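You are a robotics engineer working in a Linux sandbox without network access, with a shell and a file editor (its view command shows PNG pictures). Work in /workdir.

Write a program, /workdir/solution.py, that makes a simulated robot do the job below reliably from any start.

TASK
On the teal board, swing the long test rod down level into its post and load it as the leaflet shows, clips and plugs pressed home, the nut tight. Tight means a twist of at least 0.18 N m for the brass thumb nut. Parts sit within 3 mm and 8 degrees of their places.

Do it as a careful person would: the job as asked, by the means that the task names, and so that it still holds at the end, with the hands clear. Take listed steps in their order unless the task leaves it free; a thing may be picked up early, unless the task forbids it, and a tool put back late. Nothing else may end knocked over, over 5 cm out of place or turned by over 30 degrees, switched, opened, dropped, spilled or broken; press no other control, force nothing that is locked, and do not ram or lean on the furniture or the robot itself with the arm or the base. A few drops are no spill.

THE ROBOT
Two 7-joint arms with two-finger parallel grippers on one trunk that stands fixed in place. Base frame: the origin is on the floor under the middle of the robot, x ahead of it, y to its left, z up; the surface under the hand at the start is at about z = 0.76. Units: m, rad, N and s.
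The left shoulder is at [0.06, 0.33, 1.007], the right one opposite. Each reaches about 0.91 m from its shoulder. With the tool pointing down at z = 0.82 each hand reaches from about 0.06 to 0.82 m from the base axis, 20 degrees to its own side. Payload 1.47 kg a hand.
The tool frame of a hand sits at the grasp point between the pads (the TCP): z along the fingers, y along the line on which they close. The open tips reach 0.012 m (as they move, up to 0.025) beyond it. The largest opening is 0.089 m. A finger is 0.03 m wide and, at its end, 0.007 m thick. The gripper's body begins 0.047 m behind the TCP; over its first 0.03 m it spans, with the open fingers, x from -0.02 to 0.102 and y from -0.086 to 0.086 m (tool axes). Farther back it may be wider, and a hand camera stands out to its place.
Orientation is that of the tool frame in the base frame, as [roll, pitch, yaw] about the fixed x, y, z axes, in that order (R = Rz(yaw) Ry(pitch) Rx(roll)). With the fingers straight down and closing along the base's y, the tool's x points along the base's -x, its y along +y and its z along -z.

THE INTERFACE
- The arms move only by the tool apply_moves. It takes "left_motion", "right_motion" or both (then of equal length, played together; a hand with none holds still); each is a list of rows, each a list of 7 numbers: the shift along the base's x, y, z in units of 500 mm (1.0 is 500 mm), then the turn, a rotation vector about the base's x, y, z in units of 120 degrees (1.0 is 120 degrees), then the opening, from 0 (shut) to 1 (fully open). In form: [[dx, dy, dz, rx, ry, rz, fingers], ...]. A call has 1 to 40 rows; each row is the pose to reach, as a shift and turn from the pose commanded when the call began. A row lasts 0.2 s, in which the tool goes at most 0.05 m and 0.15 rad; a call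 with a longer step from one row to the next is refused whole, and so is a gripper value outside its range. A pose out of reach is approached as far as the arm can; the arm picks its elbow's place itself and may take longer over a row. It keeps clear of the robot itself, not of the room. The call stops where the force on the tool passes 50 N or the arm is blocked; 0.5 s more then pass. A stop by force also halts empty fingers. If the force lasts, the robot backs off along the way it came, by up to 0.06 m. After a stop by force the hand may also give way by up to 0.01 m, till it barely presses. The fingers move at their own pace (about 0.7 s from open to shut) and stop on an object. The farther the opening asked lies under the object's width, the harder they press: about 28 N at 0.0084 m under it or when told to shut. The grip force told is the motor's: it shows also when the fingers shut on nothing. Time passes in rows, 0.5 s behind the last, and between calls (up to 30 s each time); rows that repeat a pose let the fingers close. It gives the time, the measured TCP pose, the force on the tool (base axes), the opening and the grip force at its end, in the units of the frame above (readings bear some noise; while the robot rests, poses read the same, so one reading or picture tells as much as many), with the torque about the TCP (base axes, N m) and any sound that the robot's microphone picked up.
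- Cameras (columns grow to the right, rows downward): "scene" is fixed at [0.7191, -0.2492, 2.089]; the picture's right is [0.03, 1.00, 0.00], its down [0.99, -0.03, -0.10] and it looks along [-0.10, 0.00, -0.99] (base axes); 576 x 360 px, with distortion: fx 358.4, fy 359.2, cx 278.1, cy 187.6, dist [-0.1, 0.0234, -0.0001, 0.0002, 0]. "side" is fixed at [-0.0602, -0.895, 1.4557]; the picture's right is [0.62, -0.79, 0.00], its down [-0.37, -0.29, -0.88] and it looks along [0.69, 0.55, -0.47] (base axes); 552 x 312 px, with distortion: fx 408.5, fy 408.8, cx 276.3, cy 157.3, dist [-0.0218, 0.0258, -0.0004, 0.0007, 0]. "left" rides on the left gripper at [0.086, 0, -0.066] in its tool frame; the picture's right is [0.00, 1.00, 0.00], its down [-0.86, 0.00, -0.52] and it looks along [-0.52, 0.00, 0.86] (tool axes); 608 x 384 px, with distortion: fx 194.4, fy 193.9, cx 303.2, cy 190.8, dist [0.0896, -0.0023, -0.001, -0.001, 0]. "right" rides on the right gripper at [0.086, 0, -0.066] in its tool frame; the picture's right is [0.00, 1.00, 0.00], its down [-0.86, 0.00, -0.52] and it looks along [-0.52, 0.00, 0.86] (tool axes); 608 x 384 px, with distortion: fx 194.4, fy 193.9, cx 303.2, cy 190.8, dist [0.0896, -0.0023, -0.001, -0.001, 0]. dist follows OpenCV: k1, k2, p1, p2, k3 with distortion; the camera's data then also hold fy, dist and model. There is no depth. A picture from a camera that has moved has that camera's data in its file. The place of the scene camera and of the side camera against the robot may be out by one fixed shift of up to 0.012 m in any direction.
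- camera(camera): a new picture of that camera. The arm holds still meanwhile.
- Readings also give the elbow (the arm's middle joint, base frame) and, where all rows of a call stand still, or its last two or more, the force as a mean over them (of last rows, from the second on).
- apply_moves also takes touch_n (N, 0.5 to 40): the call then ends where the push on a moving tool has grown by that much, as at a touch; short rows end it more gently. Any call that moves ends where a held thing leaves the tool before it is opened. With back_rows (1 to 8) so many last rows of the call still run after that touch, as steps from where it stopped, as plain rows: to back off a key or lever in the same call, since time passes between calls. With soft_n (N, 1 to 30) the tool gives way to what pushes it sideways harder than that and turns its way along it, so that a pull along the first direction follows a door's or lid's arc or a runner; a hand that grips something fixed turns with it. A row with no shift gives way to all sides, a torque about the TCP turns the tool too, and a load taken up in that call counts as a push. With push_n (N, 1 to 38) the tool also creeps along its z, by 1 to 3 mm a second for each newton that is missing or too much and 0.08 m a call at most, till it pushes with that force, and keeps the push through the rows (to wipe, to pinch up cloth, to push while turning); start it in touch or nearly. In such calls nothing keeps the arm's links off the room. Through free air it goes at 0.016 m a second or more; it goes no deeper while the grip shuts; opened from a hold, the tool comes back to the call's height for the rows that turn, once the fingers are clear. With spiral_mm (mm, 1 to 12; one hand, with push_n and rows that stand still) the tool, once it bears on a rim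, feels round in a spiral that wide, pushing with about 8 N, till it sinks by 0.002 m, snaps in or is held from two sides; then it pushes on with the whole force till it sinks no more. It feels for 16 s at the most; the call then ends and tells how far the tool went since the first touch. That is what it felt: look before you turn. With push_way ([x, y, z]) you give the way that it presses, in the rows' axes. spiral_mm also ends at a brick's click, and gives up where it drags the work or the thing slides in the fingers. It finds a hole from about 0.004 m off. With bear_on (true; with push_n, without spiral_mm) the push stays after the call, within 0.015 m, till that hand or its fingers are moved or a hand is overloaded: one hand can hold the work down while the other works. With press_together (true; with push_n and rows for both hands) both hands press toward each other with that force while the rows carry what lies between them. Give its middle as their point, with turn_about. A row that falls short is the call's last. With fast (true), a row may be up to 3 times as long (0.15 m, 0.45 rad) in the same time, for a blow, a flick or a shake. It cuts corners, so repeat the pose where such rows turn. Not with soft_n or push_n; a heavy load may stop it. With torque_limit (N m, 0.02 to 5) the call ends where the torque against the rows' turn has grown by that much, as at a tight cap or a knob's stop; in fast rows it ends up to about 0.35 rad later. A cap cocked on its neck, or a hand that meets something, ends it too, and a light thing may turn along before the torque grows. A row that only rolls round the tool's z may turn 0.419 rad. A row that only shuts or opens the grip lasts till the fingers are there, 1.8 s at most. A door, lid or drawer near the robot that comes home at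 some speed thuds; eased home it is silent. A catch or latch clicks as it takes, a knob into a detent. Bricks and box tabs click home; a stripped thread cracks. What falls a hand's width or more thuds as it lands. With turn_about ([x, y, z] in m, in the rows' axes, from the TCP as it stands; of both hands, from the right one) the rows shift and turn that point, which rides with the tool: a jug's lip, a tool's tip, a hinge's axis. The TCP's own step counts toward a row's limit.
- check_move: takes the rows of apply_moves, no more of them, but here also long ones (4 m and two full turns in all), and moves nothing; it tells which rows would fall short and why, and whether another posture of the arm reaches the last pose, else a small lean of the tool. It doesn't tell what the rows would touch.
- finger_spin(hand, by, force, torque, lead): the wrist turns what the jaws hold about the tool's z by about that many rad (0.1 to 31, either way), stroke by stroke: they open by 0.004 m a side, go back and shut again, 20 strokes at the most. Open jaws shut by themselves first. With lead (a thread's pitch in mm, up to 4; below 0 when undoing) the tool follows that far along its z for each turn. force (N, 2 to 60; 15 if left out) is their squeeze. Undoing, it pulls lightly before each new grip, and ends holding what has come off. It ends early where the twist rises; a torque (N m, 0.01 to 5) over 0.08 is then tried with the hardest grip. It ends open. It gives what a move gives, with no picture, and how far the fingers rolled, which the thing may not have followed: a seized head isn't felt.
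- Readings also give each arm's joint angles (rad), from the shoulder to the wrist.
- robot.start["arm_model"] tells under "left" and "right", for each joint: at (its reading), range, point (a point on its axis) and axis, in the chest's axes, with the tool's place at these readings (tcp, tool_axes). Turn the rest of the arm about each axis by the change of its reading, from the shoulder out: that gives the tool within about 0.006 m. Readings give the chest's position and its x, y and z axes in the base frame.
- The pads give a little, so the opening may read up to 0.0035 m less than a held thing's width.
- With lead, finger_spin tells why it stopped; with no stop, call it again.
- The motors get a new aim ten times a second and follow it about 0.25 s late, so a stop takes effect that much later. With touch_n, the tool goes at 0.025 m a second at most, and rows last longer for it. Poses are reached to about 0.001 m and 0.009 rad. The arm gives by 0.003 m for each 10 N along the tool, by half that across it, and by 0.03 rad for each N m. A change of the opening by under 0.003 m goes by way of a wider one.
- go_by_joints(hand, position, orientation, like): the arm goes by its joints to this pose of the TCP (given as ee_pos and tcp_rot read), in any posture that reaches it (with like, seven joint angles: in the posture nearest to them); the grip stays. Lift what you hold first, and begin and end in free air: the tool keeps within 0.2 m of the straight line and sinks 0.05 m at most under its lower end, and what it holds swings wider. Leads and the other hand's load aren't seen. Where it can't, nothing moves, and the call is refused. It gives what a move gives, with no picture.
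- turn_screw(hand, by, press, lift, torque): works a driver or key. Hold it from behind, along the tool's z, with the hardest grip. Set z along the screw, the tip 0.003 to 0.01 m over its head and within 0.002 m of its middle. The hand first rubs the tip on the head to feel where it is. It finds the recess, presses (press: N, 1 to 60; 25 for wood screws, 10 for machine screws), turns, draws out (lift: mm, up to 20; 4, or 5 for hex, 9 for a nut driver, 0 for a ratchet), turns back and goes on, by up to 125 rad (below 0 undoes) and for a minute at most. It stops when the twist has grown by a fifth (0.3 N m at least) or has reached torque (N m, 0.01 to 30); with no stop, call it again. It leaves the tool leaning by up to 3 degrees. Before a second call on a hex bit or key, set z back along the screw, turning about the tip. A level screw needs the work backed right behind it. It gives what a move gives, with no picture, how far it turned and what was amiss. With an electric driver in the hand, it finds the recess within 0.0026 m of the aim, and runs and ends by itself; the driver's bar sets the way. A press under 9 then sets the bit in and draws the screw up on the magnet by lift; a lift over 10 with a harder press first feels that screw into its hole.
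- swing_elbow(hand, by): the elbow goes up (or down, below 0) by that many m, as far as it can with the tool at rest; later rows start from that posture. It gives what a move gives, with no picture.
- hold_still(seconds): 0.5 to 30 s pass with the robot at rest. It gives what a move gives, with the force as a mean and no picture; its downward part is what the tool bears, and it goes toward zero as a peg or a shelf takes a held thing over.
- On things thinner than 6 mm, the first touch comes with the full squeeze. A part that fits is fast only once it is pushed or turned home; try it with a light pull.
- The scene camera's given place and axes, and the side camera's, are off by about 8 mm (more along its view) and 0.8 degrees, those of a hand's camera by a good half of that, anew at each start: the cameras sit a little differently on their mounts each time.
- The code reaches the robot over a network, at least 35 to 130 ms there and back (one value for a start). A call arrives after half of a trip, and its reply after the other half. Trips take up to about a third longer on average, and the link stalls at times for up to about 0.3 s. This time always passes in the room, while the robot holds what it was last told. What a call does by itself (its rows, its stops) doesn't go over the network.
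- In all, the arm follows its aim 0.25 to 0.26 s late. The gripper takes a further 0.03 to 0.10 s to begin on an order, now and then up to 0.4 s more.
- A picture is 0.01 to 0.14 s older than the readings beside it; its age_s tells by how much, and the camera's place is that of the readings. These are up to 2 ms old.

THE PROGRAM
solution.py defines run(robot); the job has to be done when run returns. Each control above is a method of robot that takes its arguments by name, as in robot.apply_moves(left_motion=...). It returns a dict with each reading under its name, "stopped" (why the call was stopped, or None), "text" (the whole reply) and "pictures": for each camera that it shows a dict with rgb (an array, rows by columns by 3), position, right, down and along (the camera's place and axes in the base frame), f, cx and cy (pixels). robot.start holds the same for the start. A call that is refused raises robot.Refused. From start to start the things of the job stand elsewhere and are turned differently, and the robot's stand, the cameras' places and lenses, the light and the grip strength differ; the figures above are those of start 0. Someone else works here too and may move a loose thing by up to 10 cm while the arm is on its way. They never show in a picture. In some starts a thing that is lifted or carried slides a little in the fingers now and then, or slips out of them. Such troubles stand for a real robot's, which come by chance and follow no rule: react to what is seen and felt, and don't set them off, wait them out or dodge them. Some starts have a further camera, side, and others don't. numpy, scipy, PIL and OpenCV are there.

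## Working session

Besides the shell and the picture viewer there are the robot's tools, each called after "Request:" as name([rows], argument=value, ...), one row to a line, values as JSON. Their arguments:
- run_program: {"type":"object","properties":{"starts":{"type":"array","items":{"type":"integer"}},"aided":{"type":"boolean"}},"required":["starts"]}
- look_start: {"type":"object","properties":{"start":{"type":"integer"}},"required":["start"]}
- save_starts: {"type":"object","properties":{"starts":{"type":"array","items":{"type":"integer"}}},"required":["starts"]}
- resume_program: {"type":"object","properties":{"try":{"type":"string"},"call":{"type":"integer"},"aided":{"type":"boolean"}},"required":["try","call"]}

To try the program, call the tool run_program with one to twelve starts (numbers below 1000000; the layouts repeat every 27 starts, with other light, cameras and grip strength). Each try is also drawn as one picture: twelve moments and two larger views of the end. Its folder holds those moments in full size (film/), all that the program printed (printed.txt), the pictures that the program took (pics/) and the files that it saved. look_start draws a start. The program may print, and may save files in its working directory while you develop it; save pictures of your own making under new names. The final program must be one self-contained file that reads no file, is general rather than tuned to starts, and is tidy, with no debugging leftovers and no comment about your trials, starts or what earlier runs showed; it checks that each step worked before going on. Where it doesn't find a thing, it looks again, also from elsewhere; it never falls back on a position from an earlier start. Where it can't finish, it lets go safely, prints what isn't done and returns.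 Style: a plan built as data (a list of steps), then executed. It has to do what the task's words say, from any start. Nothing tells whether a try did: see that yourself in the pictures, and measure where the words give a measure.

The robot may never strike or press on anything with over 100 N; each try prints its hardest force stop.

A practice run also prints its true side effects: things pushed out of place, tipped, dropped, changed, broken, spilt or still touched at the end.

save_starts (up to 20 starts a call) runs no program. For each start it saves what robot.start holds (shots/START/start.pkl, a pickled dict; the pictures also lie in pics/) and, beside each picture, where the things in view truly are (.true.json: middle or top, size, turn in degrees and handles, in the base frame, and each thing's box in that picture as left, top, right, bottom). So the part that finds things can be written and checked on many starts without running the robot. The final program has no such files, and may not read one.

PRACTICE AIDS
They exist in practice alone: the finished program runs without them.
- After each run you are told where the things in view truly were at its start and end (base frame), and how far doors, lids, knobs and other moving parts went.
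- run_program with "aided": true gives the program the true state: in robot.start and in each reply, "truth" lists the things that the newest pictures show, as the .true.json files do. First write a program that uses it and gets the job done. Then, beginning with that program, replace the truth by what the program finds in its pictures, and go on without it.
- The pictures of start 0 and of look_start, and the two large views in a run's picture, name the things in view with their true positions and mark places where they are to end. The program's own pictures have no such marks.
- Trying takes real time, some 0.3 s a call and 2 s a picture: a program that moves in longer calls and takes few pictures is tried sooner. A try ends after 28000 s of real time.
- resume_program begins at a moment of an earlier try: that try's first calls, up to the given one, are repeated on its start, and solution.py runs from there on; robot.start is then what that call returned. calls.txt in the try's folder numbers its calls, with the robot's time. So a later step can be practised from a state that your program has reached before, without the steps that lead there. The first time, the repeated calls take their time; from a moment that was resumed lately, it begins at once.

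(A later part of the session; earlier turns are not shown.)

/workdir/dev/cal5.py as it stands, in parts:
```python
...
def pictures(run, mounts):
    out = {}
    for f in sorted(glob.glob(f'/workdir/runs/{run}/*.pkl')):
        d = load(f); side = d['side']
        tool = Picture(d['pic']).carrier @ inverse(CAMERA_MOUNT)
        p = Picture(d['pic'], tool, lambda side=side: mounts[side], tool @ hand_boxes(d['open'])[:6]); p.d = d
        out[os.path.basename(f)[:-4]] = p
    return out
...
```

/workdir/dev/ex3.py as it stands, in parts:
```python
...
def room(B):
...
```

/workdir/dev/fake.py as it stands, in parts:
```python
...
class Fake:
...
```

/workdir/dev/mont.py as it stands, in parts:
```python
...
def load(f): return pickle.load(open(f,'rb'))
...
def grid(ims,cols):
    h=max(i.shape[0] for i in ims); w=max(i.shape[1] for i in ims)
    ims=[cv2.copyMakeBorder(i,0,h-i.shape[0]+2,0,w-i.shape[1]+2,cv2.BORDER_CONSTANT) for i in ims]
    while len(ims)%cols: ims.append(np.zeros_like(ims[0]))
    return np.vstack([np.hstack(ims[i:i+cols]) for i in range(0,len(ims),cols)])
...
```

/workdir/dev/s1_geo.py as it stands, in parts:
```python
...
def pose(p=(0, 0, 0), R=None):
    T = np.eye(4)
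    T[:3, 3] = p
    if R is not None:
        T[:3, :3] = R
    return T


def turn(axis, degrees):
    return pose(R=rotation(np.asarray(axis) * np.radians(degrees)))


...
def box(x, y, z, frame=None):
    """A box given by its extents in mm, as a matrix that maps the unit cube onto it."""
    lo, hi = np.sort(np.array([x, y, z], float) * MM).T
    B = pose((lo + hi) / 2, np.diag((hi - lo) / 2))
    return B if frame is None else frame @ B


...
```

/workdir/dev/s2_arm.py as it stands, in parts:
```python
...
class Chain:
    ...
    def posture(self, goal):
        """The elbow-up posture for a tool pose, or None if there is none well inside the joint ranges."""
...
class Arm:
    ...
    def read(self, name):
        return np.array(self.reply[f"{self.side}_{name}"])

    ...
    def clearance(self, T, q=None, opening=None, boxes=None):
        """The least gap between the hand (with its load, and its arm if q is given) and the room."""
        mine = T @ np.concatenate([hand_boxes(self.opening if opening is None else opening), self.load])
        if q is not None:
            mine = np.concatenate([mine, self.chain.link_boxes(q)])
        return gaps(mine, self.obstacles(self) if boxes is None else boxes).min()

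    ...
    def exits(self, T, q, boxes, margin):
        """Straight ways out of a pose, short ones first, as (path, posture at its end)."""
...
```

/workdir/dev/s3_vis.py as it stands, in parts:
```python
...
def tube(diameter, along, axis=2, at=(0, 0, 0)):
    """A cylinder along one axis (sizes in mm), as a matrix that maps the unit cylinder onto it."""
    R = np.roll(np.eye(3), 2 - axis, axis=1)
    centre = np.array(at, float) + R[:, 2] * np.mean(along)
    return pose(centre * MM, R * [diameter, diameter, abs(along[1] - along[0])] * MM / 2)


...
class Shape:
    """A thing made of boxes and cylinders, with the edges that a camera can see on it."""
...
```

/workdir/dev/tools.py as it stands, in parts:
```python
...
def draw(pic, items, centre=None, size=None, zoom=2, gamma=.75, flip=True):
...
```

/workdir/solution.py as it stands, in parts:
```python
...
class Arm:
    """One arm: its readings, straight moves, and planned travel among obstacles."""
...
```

View /workdir/view/a.png

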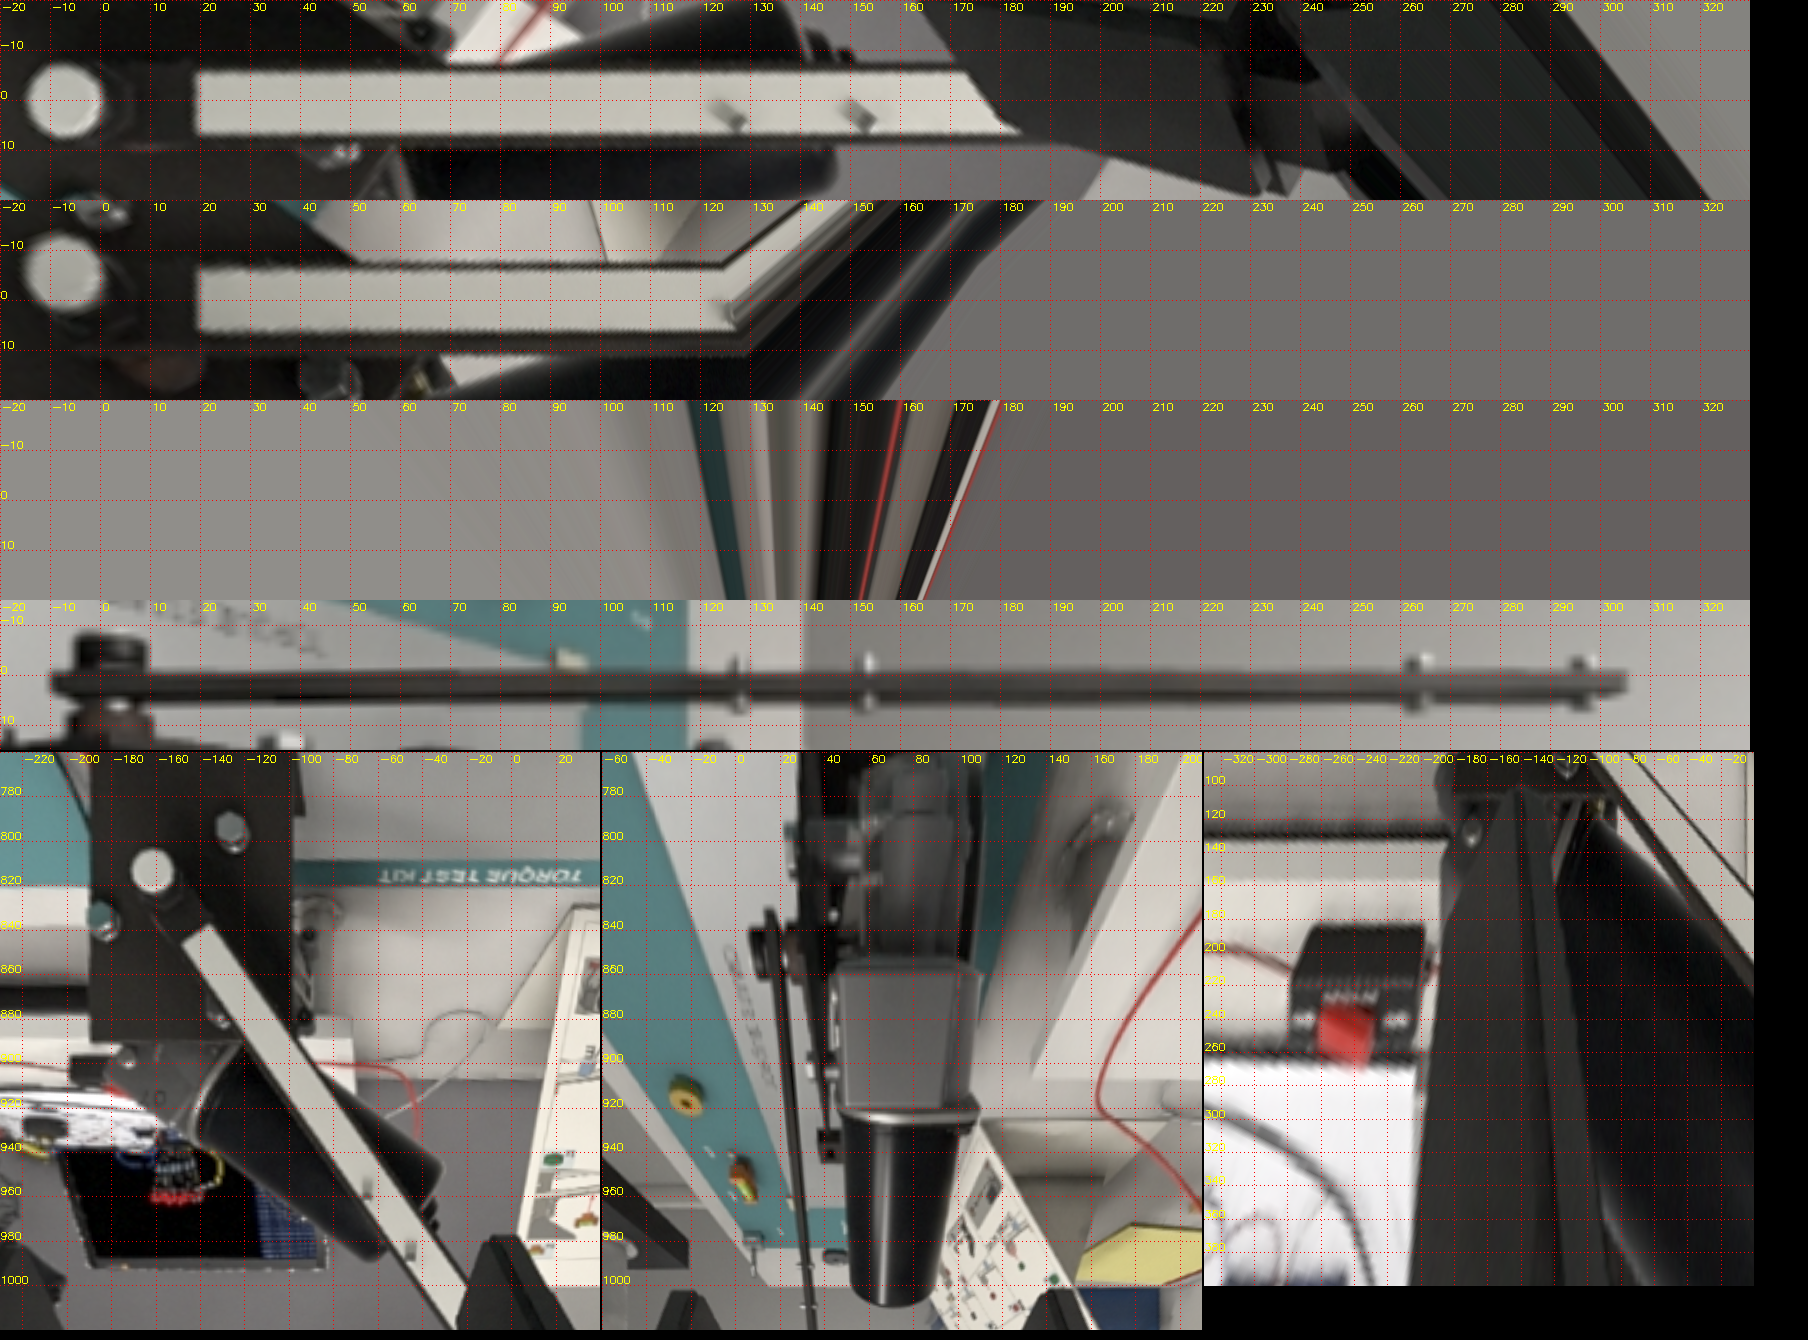

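```bash
cd /workdir/dev
cat > s4_models.py <<'E'

# ---------------------------------------------------------------- the kit (mm; board frame: origin under the board's middle, on the floor)

def about(size, middle=0.0):
    return middle - size / 2, middle + size / 2


def block(size, at, heights):
    return box(about(size[0], at[0]), about(size[1], at[1]), heights)


SIGNS = list(itertools.product((-1, 1), repeat=2))
SLAB = block((280, 660), (0, 0), (760, 772))
PLATE = block((150, 390), (35, 0), (772, 778))
POST_SOCKET = block((24.5, 30.2), (20, 75), (778, 792))
PLUG_SOCKET = block((20.3, 34.3), (-20, -165), (778, 792))
POST_HOLDER = block((18, 24), (30, -260), (772, 788))
HOLDERS = [block((12.8, 28.1), (-60, -270), (772, 785.7)), block((4.4, 20), (-90, -180), (772, 786.2)),
           block((4.5, 28), (50, 260), (772, 790)), POST_HOLDER]
CORNERS = [box((35 + a * x0, 35 + a * 83.7), (b * y0, b * y1), (772, 777))
           for a, b in SIGNS for x0, y0, y1 in ((76, 177.5, 196.3), (57.7, 196.3, 203.6))]
PEGS = [tube(6.6, (772, 775.7), at=(x, y, 0)) for x, y in ((-90, -100), (-90, 100), (-90, 180), (-45, 270))]
BOARD = Shape([SLAB, PLATE, POST_SOCKET, PLUG_SOCKET] + HOLDERS + CORNERS, PEGS, spacing=4,
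              loops=[("face", block((4.4, 19.2), (-20, -165), (778, 792)))])

PIVOT = pose([0.020, -0.135, 0.857])
MOTOR = [box((27, 66), (-172, -93), (778, 912)), box((34, 108), (-192, -98), (815, 925)),
         box((8, 30), (-145, -125), (847, 867)), box((-12, 75), (-192, -160), (778, 786)),
         box((42, 108), (-75, 105), (-32, 32), pose([0, -0.128, 0.905]) @ turn(X, 38))]
ROD_BOXES = [box((-2, 2), (-12, 304), (-8, 8))] + [box((-6.5, 6.5), about(3, s), (2.5, 5.5)) for s in (126, 152, 262, 296)]
LEAFLET = pose([0.168, 0.290, 0.760]) @ turn(Y, 24)
ROOM = [box((-175, 700), (-1200, 560), (660, 760)),
        box((150, 600), (-620, -50), (835, 858)), box((165, 600), (-620, -50), (760, 835)),
        box((175, 212), (-270, -190), (858, 888)), box((185, 400), (-200, 10), (858, 900)),
        box((240, 400), (-160, 10), (858, 972)),
        box((0, 120), (-225, 225), (0, 295), LEAFLET), box((200, 900), (520, 1200), (660, 1000))]

E
cat > d4.py <<'E'
from dims import *
import fake, types
S=types.SimpleNamespace(**globals())
f=fake.Fake(S,12); d=load('/workdir/runs/005_start12/large0.pkl'); B=d['B']
exec(open('ex3.py').read().split('def run')[0]); fixed=room(pose(B))
A=Arm(f,'left',lambda a:fixed); T=d['tool']; q=A.chain.posture(T); print(T[:3,3],q, A.clearance(T,q,0.089))
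print([len(p) for p,_ in A.exits(T,q,fixed,.015)])
mounts=load('/workdir/runs/005_start12/mounts2.pk'); P=pictures('005_start12',mounts)
it=[(Shape(MOTOR+ROOM[1:7],spacing=5),pose(B))]
cv2.imwrite('../view/a.png',grid([draw(P[n],it,zoom=1) for n in ['sock0','motor0','motor1','post1','Rov2','Lov2']],3))
E
python3 d4.py; python3 - <<'E'
import json,glob
for s in range(40):
    for f in glob.glob(f'/workdir/shots/{s}/pics/*.true.json'):
        T={t['name']:t for t in json.load(open(f))['things']}
        if 'torque test leaflet' in T and 'torque stand' in T:
            a,b=T['torque test leaflet'],T['torque stand']; print(s,round(a['centre'][0]-b['centre'][0]+.035,3),round(a['centre'][1]-b['centre'][1],3),a['yaw']); break
E
```

```text
[0.5526 0.366  0.7845] [-0.08741995  0.4659112  -0.00384578  1.94810372  0.06233989  0.91251418
 -2.92672671] 0.009556105186447568
[1, 3, 3, 3, 5, 5, 5, 5, 8, 8, 8, 8, 11, 11, 11, 11, 14, 14, 14, 14, 17, 17, 17]
3 0.287 0.301 -94.0
31 0.29 0.291 -93.0
```

View /workdir/view/a.png

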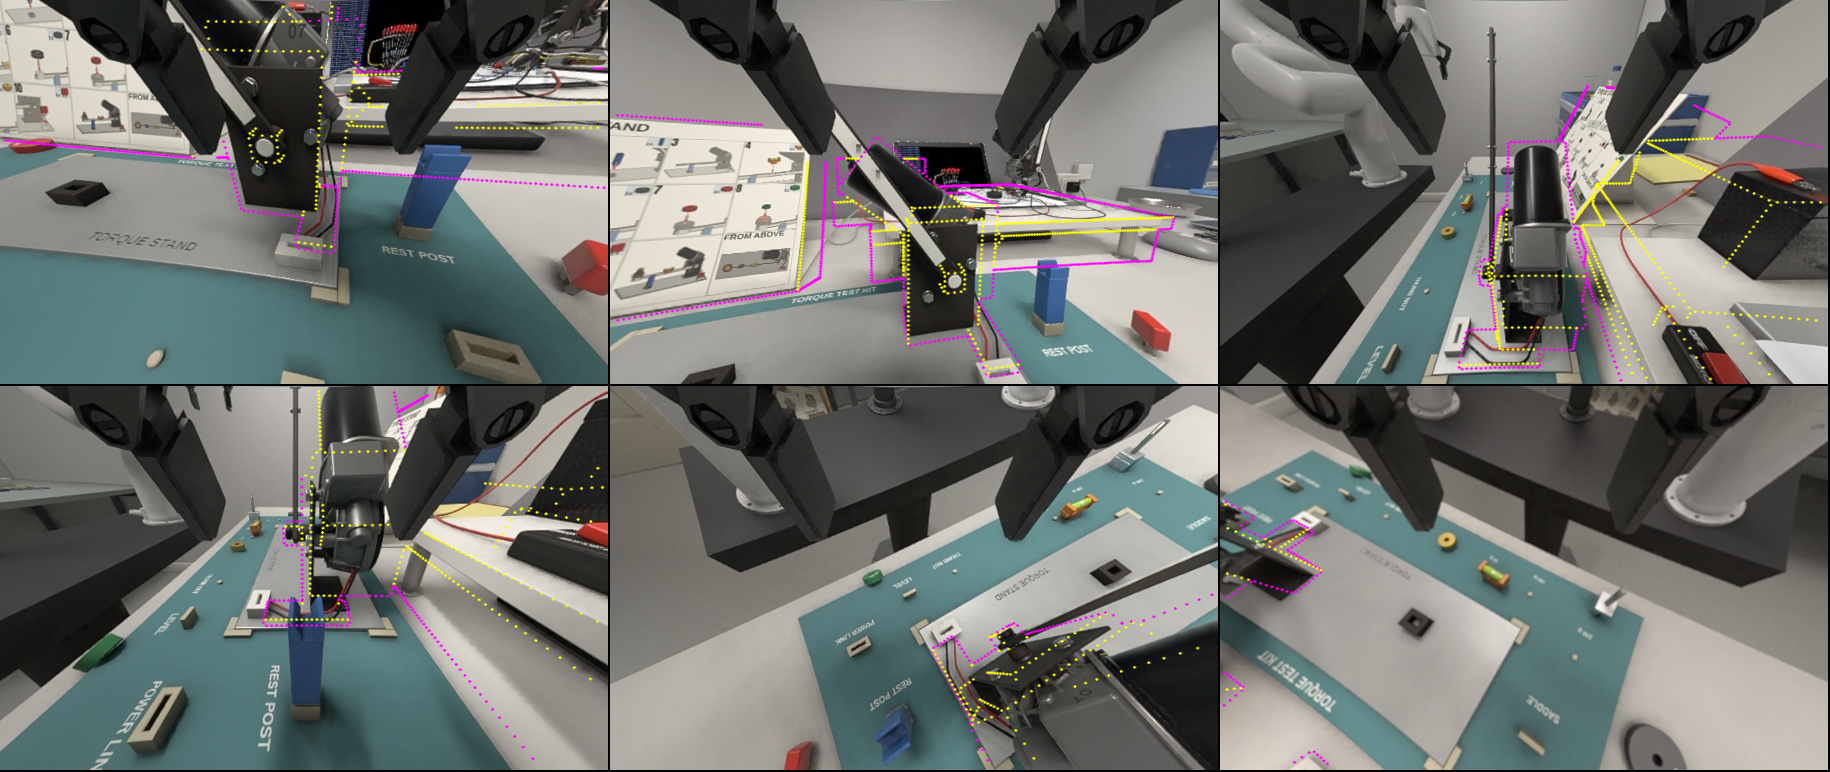

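```bash
cd /workdir && ls -la . dev runs && cat dev/s1_geo.py
```

```text
.:
total 56
drwxr-xr-x  8 agent agent  4096 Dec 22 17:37 .
drwxr-xr-x 22 root  root   4096 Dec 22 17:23 ..
drwxr-xr-x  2 agent agent  4096 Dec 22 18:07 dev
drwxr-xr-x  2 agent agent  4096 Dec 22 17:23 pics
drwxr-xr-x  5 agent agent  4096 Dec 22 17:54 runs
drwxr-xr-x 42 agent agent  4096 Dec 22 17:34 shots
-rw-r--r--  1 agent agent 19317 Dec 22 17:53 solution.py
drwxr-xr-x  3 agent agent  4096 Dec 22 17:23 start0
drwxr-xr-x  2 agent agent  4096 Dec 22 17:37 view

dev:
total 100
drwxr-xr-x 2 agent agent  4096 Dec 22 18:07 .
drwxr-xr-x 8 agent agent  4096 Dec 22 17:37 ..
-rw-r--r-- 1 agent agent  1733 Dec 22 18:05 cal5.py
-rw-r--r-- 1 agent agent  2368 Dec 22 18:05 d1.py
-rw-r--r-- 1 agent agent  3180 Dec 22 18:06 d2.py
-rw-r--r-- 1 agent agent   896 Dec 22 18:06 d3.py
-rw-r--r-- 1 agent agent   632 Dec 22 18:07 d4.py
-rw-r--r-- 1 agent agent  3523 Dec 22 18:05 dims.py
-rw-r--r-- 1 agent agent   645 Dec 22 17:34 ex1.py
-rw-r--r-- 1 agent agent  2453 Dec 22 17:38 ex2.py
-rw-r--r-- 1 agent agent  3000 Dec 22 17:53 ex3.py
-rw-r--r-- 1 agent agent  1644 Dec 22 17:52 fake.py
-rw-r--r-- 1 agent agent  2355 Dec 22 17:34 lib0.py
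-rw-r--r-- 1 agent agent  2693 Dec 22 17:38 lib1.py
-rw-r--r-- 1 agent agent   851 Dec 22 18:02 mont.py
-rw-r--r-- 1 agent agent  2191 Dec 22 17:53 plan3.txt
-rw-r--r-- 1 agent agent  3276 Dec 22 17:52 s1_geo.py
-rw-r--r-- 1 agent agent 10854 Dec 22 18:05 s2_arm.py
-rw-r--r-- 1 agent agent 11622 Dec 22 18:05 s3_vis.py
-rw-r--r-- 1 agent agent  2115 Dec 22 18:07 s4_models.py
-rw-r--r-- 1 agent agent  1937 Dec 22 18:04 tools.py

runs:
total 20
drwxr-xr-x 5 agent agent 4096 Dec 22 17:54 .
drwxr-xr-x 8 agent agent 4096 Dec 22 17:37 ..
drwxr-xr-x 4 agent agent 4096 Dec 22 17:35 003_start3
drwxr-xr-x 4 agent agent 4096 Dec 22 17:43 004_start15
drwxr-xr-x 4 agent agent 4096 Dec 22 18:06 005_start12
import itertools

import cv2
import numpy as np
from scipy.spatial.transform import Rotation

MM = 0.001
X, Y, Z = np.eye(3)
TABLE, BOARD_TOP = 0.760, 0.772


class Trouble(Exception):
    """A step did not work out; it may be tried again."""


# ---------------------------------------------------------------- poses and boxes

def unit(v):
    v = np.asarray(v, float)
    return v / np.linalg.norm(v, axis=-1, keepdims=True)


def rotation(vector):
    return cv2.Rodrigues(np.asarray(vector, float))[0]


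def rotvec(R):
    return Rotation.from_matrix(R[:3, :3]).as_rotvec()


def pose(p=(0, 0, 0), R=None):
    T = np.eye(4)
    T[:3, 3] = p
    if R is not None:
        T[:3, :3] = R
    return T


def turn(axis, degrees):
    return pose(R=rotation(np.asarray(axis) * np.radians(degrees)))


def inverse(T):
    return pose(-T[:3, :3].T @ T[:3, 3], T[:3, :3].T)


def apply(T, points):
    return np.asarray(points, float) @ T[:3, :3].T + T[:3, 3]


def shifted(T, by):
    return pose(by) @ T


def nudged(T, twist):
    """T moved by twist[:3] and turned about its own origin by twist[3:], in the parent's axes."""
    return pose(T[:3, 3] + twist[:3], rotation(twist[3:]) @ T[:3, :3])


def offset(A, B):
    """The twist that takes pose A to pose B."""
    return np.r_[B[:3, 3] - A[:3, 3], rotvec(B[:3, :3] @ A[:3, :3].T)]


def apart(A, B):
    """Distance (m) and angle (degrees) between two poses."""
    d = offset(A, B)
    return np.linalg.norm(d[:3]), np.degrees(np.linalg.norm(d[3:]))


def axes_from(z, y):
    z = unit(z)
    y = unit(y - z * (z @ y))
    return np.column_stack([np.cross(y, z), y, z])


def attitude(yaw, lean=0.0):
    """Tool pointing down. At yaw 0 the camera is on the robot's side; lean > 0 raises the camera."""
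    return turn(Z, yaw) @ turn(Y, lean + 180)


def box(x, y, z, frame=None):
    """A box given by its extents in mm, as a matrix that maps the unit cube onto it."""
    lo, hi = np.sort(np.array([x, y, z], float) * MM).T
    B = pose((lo + hi) / 2, np.diag((hi - lo) / 2))
    return B if frame is None else frame @ B


def beam(a, b, half):
    along = unit(b - a)
    R = axes_from(along, Y if abs(along[1]) < 0.9 else X)
    return pose((a + b) / 2, R * [half, half, np.linalg.norm(b - a) / 2])


def gaps(first, second, within=0.05):
    """Clearance between every pair of boxes (separating axes), capped at `within`."""
    first, second = np.asarray(first), np.asarray(second)
    out = np.full((len(first), len(second)), within)
    between = first[:, None, :3, 3] - second[None, :, :3, 3]
    bound = np.abs(first[:, None, :3, :3]).sum(-1) + np.abs(second[None, :, :3, :3]).sum(-1)
    i, j = np.nonzero((np.abs(between) - bound).max(-1) < within)
    if len(i):
        a, b = first[i, :3, :3].swapaxes(1, 2), second[j, :3, :3].swapaxes(1, 2)
        ua, ub = unit(a), unit(b)
        lines = np.concatenate([ua, ub, np.cross(ua[:, :, None], ub[:, None]).reshape(-1, 9, 3)], 1)
        lines /= np.maximum(np.linalg.norm(lines, axis=2, keepdims=True), 1e-6)
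        spread = np.abs(lines @ np.concatenate([a, b], 1).swapaxes(1, 2)).sum(2)
        gap = np.abs(lines @ between[i, j, :, None])[..., 0] - spread
        out[i, j] = np.minimum(np.where(spread > 1e-5, gap, -1).max(1), within)
    return out
```

```bash
cd /workdir && cat dev/s2_arm.py
```

```text
# ---------------------------------------------------------------- the robot

FULL_OPENING = 0.089
CAMERA_MOUNT = pose([0.0865, 0, -0.0658], axes_from([-0.5171, 0, 0.8559], np.array([-0.8559, 0, -0.5171])))


def tip_reach(opening):
    """How far the finger tips reach beyond the TCP; they swing forward as they close."""
    return np.sqrt(0.055 ** 2 - (opening / 2 - 0.009) ** 2) - 0.0299


def hand_boxes(opening):
    """The hand in its tool frame; the first two boxes are the finger tips."""
    w, t = opening / 2 / MM, tip_reach(opening) / MM
    fingers = [box((-16, 16), (s * w, s * (w + thick)), (t - far, t - near))
               for thick, near, far in [(9, 0, 18), (15, 18, 38), (38, 38, 70)] for s in (1, -1)]
    return np.array(fingers + [
        box((-21, 21), (-w - 42, w + 42), (-105, -47)),
        box((-40, 40), (-56, 56), (-250, -77)),
        box((-70, -30), (-25, 25), (-215, -150)),
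        box((72, 114), (-24, 24), (-100, -55)),
        box((30, 105), (-12, 12), (-170, -90))])


class Chain:
    """Kinematics of one arm, from the model that the robot gives."""

    def __init__(self, start, side):
        model = start["arm_model"][side]
        chest = pose(start["chest position"], np.array(start["chest axes"]).T)
        self.zero = np.array(model["at"])
        self.low, self.high = np.array(model["range"]).T
        self.points = apply(chest, model["point"])
        self.axes = unit(model["axis"]) @ chest[:3, :3].T
        tool_axes = Rotation.from_matrix(np.array(model["tool_axes"]).T).as_matrix()
        self.tool = chest @ pose(model["tcp"], tool_axes)

    def forward(self, q):
        T, points, axes = np.eye(4), np.empty((7, 3)), np.empty((7, 3))
        for i, angle in enumerate(q - self.zero):
            points[i], axes[i] = T[:3, :3] @ self.points[i] + T[:3, 3], T[:3, :3] @ self.axes[i]
            R = rotation(self.axes[i] * angle)
            T = T @ pose(self.points[i] - R @ self.points[i], R)
        return T @ self.tool, points, axes

    def solve(self, goal, q, upright=0.0, rounds=25):
        """Joint angles near q that reach the goal, or None; `upright` pulls the elbow to the top."""
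        for _ in range(rounds):
            T, points, axes = self.forward(q)
            miss = np.r_[goal[:3, 3] - T[:3, 3], 0.3 * cv2.Rodrigues(goal[:3, :3] @ T[:3, :3].T)[0][:, 0]]
            size = np.linalg.norm(miss)
            if size < 5e-4:
                return q
            J = np.vstack([np.cross(axes, T[:3, 3] - points).T, 0.3 * axes.T])
            pseudo = J.T @ np.linalg.inv(J @ J.T + 2e-4 * np.eye(6))
            pull = -upright * min(1.0, size * 20) * q * [0, 0, 1, 0, 0, 0, 0]
            step = pseudo @ miss + pull - pseudo @ (J @ pull)
            q = np.clip(q + step / max(1.0, np.abs(step).max() / 0.5), self.low + 0.03, self.high - 0.03)
        return None

    def posture(self, goal):
        """The elbow-up posture for a tool pose, or None if there is none well inside the joint ranges."""
        wrist = goal[:3, 3] - 0.247 * goal[:3, 2] - self.points[0]
        if np.linalg.norm(wrist) > 0.70:
            return None
        q = np.array([np.arctan2(wrist[1], wrist[0]) * self.axes[0, 2], -0.1, 0, 2.0, 0, 1.0, 0])
        free = Chain.__new__(Chain)
        free.__dict__ = dict(self.__dict__, low=np.r_[self.low[:6], -9], high=np.r_[self.high[:6], 9])
        T, _, axes = self.forward(q)
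        q[6] = rotvec(goal[:3, :3] @ T[:3, :3].T) @ axes[6]
        q = free.solve(goal, q, upright=0.5, rounds=40)
        if q is None:
            return None
        q[6] = (q[6] + np.pi) % (2 * np.pi) - np.pi
        inside = np.minimum(q - self.low, self.high - q)
        return q if inside.min() > 0.12 and q[3] > 0.65 and abs(q[2]) < 0.9 else None

    def link_boxes(self, q):
        _, p, axes = self.forward(q)
        bend = p[4] + unit(axes[4] * np.sign(axes[4] @ (p[3] - p[4]))) * 0.2
        return np.array([beam(p[6], p[4], 0.05), beam(p[4] - 0.25 * (bend - p[4]), bend, 0.06),
                         beam(bend, p[3], 0.065)])


class Arm:
    """One arm: its readings, straight moves, and planned travel among obstacles."""

    def __init__(self, robot, side, obstacles):
        self.robot, self.side, self.obstacles = robot, side, obstacles
        self.chain = Chain(robot.start, side)
        self.sign = 1 if side == "left" else -1
        self.home = pose([0.24, 0.46 * self.sign, 1.06]) @ attitude(90 * self.sign)
        self.reply = robot.start
        self.order = FULL_OPENING
        self.load = np.empty((0, 4, 4))

    def read(self, name):
        return np.array(self.reply[f"{self.side}_{name}"])

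    @property
    def tool(self):
        return pose(self.read("ee_pos"), Rotation.from_euler("xyz", self.read("tcp_rot")).as_matrix())

    @property
    def opening(self):
        return float(self.read("opening"))

    def rows(self, twists, **options):
        """Run rows given as twists from the commanded pose; returns why they stopped, if they did."""
        scale = np.repeat([0.5, np.radians(120)], 3)
        fingers = float(np.clip(self.order / FULL_OPENING, 0, 1))
        rows = [(np.asarray(twist) / scale).tolist() + [fingers] for twist in twists]
        self.reply = self.robot.apply_moves(**{f"{self.side}_motion": rows}, **options)
        return self.reply["stopped"]

    def follow(self, path, rest=0, **options):
        """Run a list of closely spaced poses that begins at the present one."""
        while len(path) > 1:
            far = [i for i, T in enumerate(path) if i > 34 or apart(path[0], T)[1] > 150]
            count = far[0] if far else len(path)
            twists = [offset(path[0], T) for T in path[1:count]]
            stopped = self.rows(twists + twists[-1:] * (rest if count == len(path) else 0), **options)
            if stopped:
                return stopped
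            path = path[count - 1:]
        return None

    @staticmethod
    def line(A, B, step=0.04):
        d = offset(A, B)
        count = int(max(np.linalg.norm(d[:3]) / step, np.linalg.norm(d[3:]) / 0.13)) + 1
        return [nudged(A, d * i / count) for i in range(count + 1)]

    def straight(self, goal, step=0.04, rest=0, **options):
        return self.follow(self.line(self.tool, goal, step), rest, **options)

    def settle(self, goal, within=0.3 * MM):
        """Take out what is left between the measured pose and the goal."""
        for _ in range(4):
            distance, angle = apart(self.tool, goal)
            if distance < within and angle < 0.3:
                break
            self.straight(goal, rest=3)

    def fingers(self, opening):
        self.order = opening
        self.rows([np.zeros(6)] * 3)

    def clearance(self, T, q=None, opening=None, boxes=None):
        """The least gap between the hand (with its load, and its arm if q is given) and the room."""
        mine = T @ np.concatenate([hand_boxes(self.opening if opening is None else opening), self.load])
        if q is not None:
            mine = np.concatenate([mine, self.chain.link_boxes(q)])
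        return gaps(mine, self.obstacles(self) if boxes is None else boxes).min()

    def sweep(self, A, qa, B, qb):
        """Poses and postures from A to B along a straight line in joint space."""
        ends = [offset(self.chain.forward(q)[0], T) for q, T in ((qa, A), (qb, B))]
        count = max(1, int(max(apart(A, B)[0] / 0.04, apart(A, B)[1] / 8)))
        while True:
            shares = np.linspace(0, 1, count + 1)
            joints = [qa + (qb - qa) * s for s in shares]
            path = [nudged(self.chain.forward(q)[0], ends[0] * (1 - s) + ends[1] * s)
                    for q, s in zip(joints, shares)]
            steps = np.array([apart(a, b) for a, b in zip(path, path[1:])]).max(0) / [0.045, 8.0]
            if steps.max() <= 1:
                return path, joints
            count = int(count * steps.max()) + 1

    def exits(self, T, q, boxes, margin):
        """Straight ways out of a pose, short ones first, as (path, posture at its end)."""
        least = min(margin, self.clearance(T, q, boxes=boxes)) - 0.5 * MM
        found = [([T], q)]
        for way in (Z, -T[:3, 2], unit(Z - T[:3, 2] - 1.5 * X), unit(0.3 * Z - X)):
            path, at = [T], q
            for i in range(1, 17):
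                path = path + [shifted(T, way * 0.025 * i)]
                at = self.chain.solve(path[-1], at)
                gap = -1 if at is None else self.clearance(path[-1], at, boxes=boxes)
                if gap < least:
                    break
                if i in (2, 4, 7, 10, 13, 16) and gap >= margin:
                    found.append((path, at))
        return sorted(found, key=lambda item: len(item[0]))

    def route(self, goal, margin=0.015):
        """A free path to the goal: straight out, across by the joints, straight in. None if none is found."""
        q_now, q_goal = self.read("joint angles"), self.chain.posture(goal)
        if q_goal is None:
            return None
        boxes, start = self.obstacles(self), self.tool
        ways_out, ways_in = self.exits(start, q_now, boxes, margin), self.exits(goal, q_goal, boxes, margin)
        hub = pose([0.27, 0.22 * self.sign, 1.08]) @ attitude(120 * self.sign)
        q_hub = self.chain.posture(hub)

        def across(A, qa, B, qb):
            path, joints = self.sweep(A, qa, B, qb)
            halves = [(nudged(a, offset(a, b) / 2), None) for a, b in zip(path, path[1:])]
            checks = list(zip(path, joints)) + halves
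            order = np.random.default_rng(0).permutation(len(checks))
            free = all(self.clearance(*checks[i], boxes=boxes) >= margin for i in order)
            return path if free else None

        pairs = sorted(itertools.product(ways_out, ways_in), key=lambda ab: len(ab[0][0]) + len(ab[1][0]))
        for (out, qa), (back, qb) in pairs[:150]:
            middle = across(out[-1], qa, back[-1], qb)
            if middle:
                return out[:-1] + middle + back[-2::-1]
        first = next((out[:-1] + path for out, q in ways_out for path in [across(out[-1], q, hub, q_hub)] if path), None)
        last = next((path[1:] + back[-2::-1] for back, q in ways_in for path in [across(hub, q_hub, back[-1], q)] if path), None)
        return first + last if first and last else None

    def travel(self, goal, rest=3):
        for _ in range(2):
            path = self.route(goal)
            if path is None:
                raise Trouble(f"no free way for the {self.side} hand")
            stopped = self.follow(path, rest)
            if stopped:
                raise Trouble(f"the {self.side} hand was stopped on its way: {stopped}")
            distance, angle = apart(self.tool, goal)
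            if distance < 0.008 and angle < 3:
                return
        raise Trouble(f"the {self.side} hand fell short of its goal")
```

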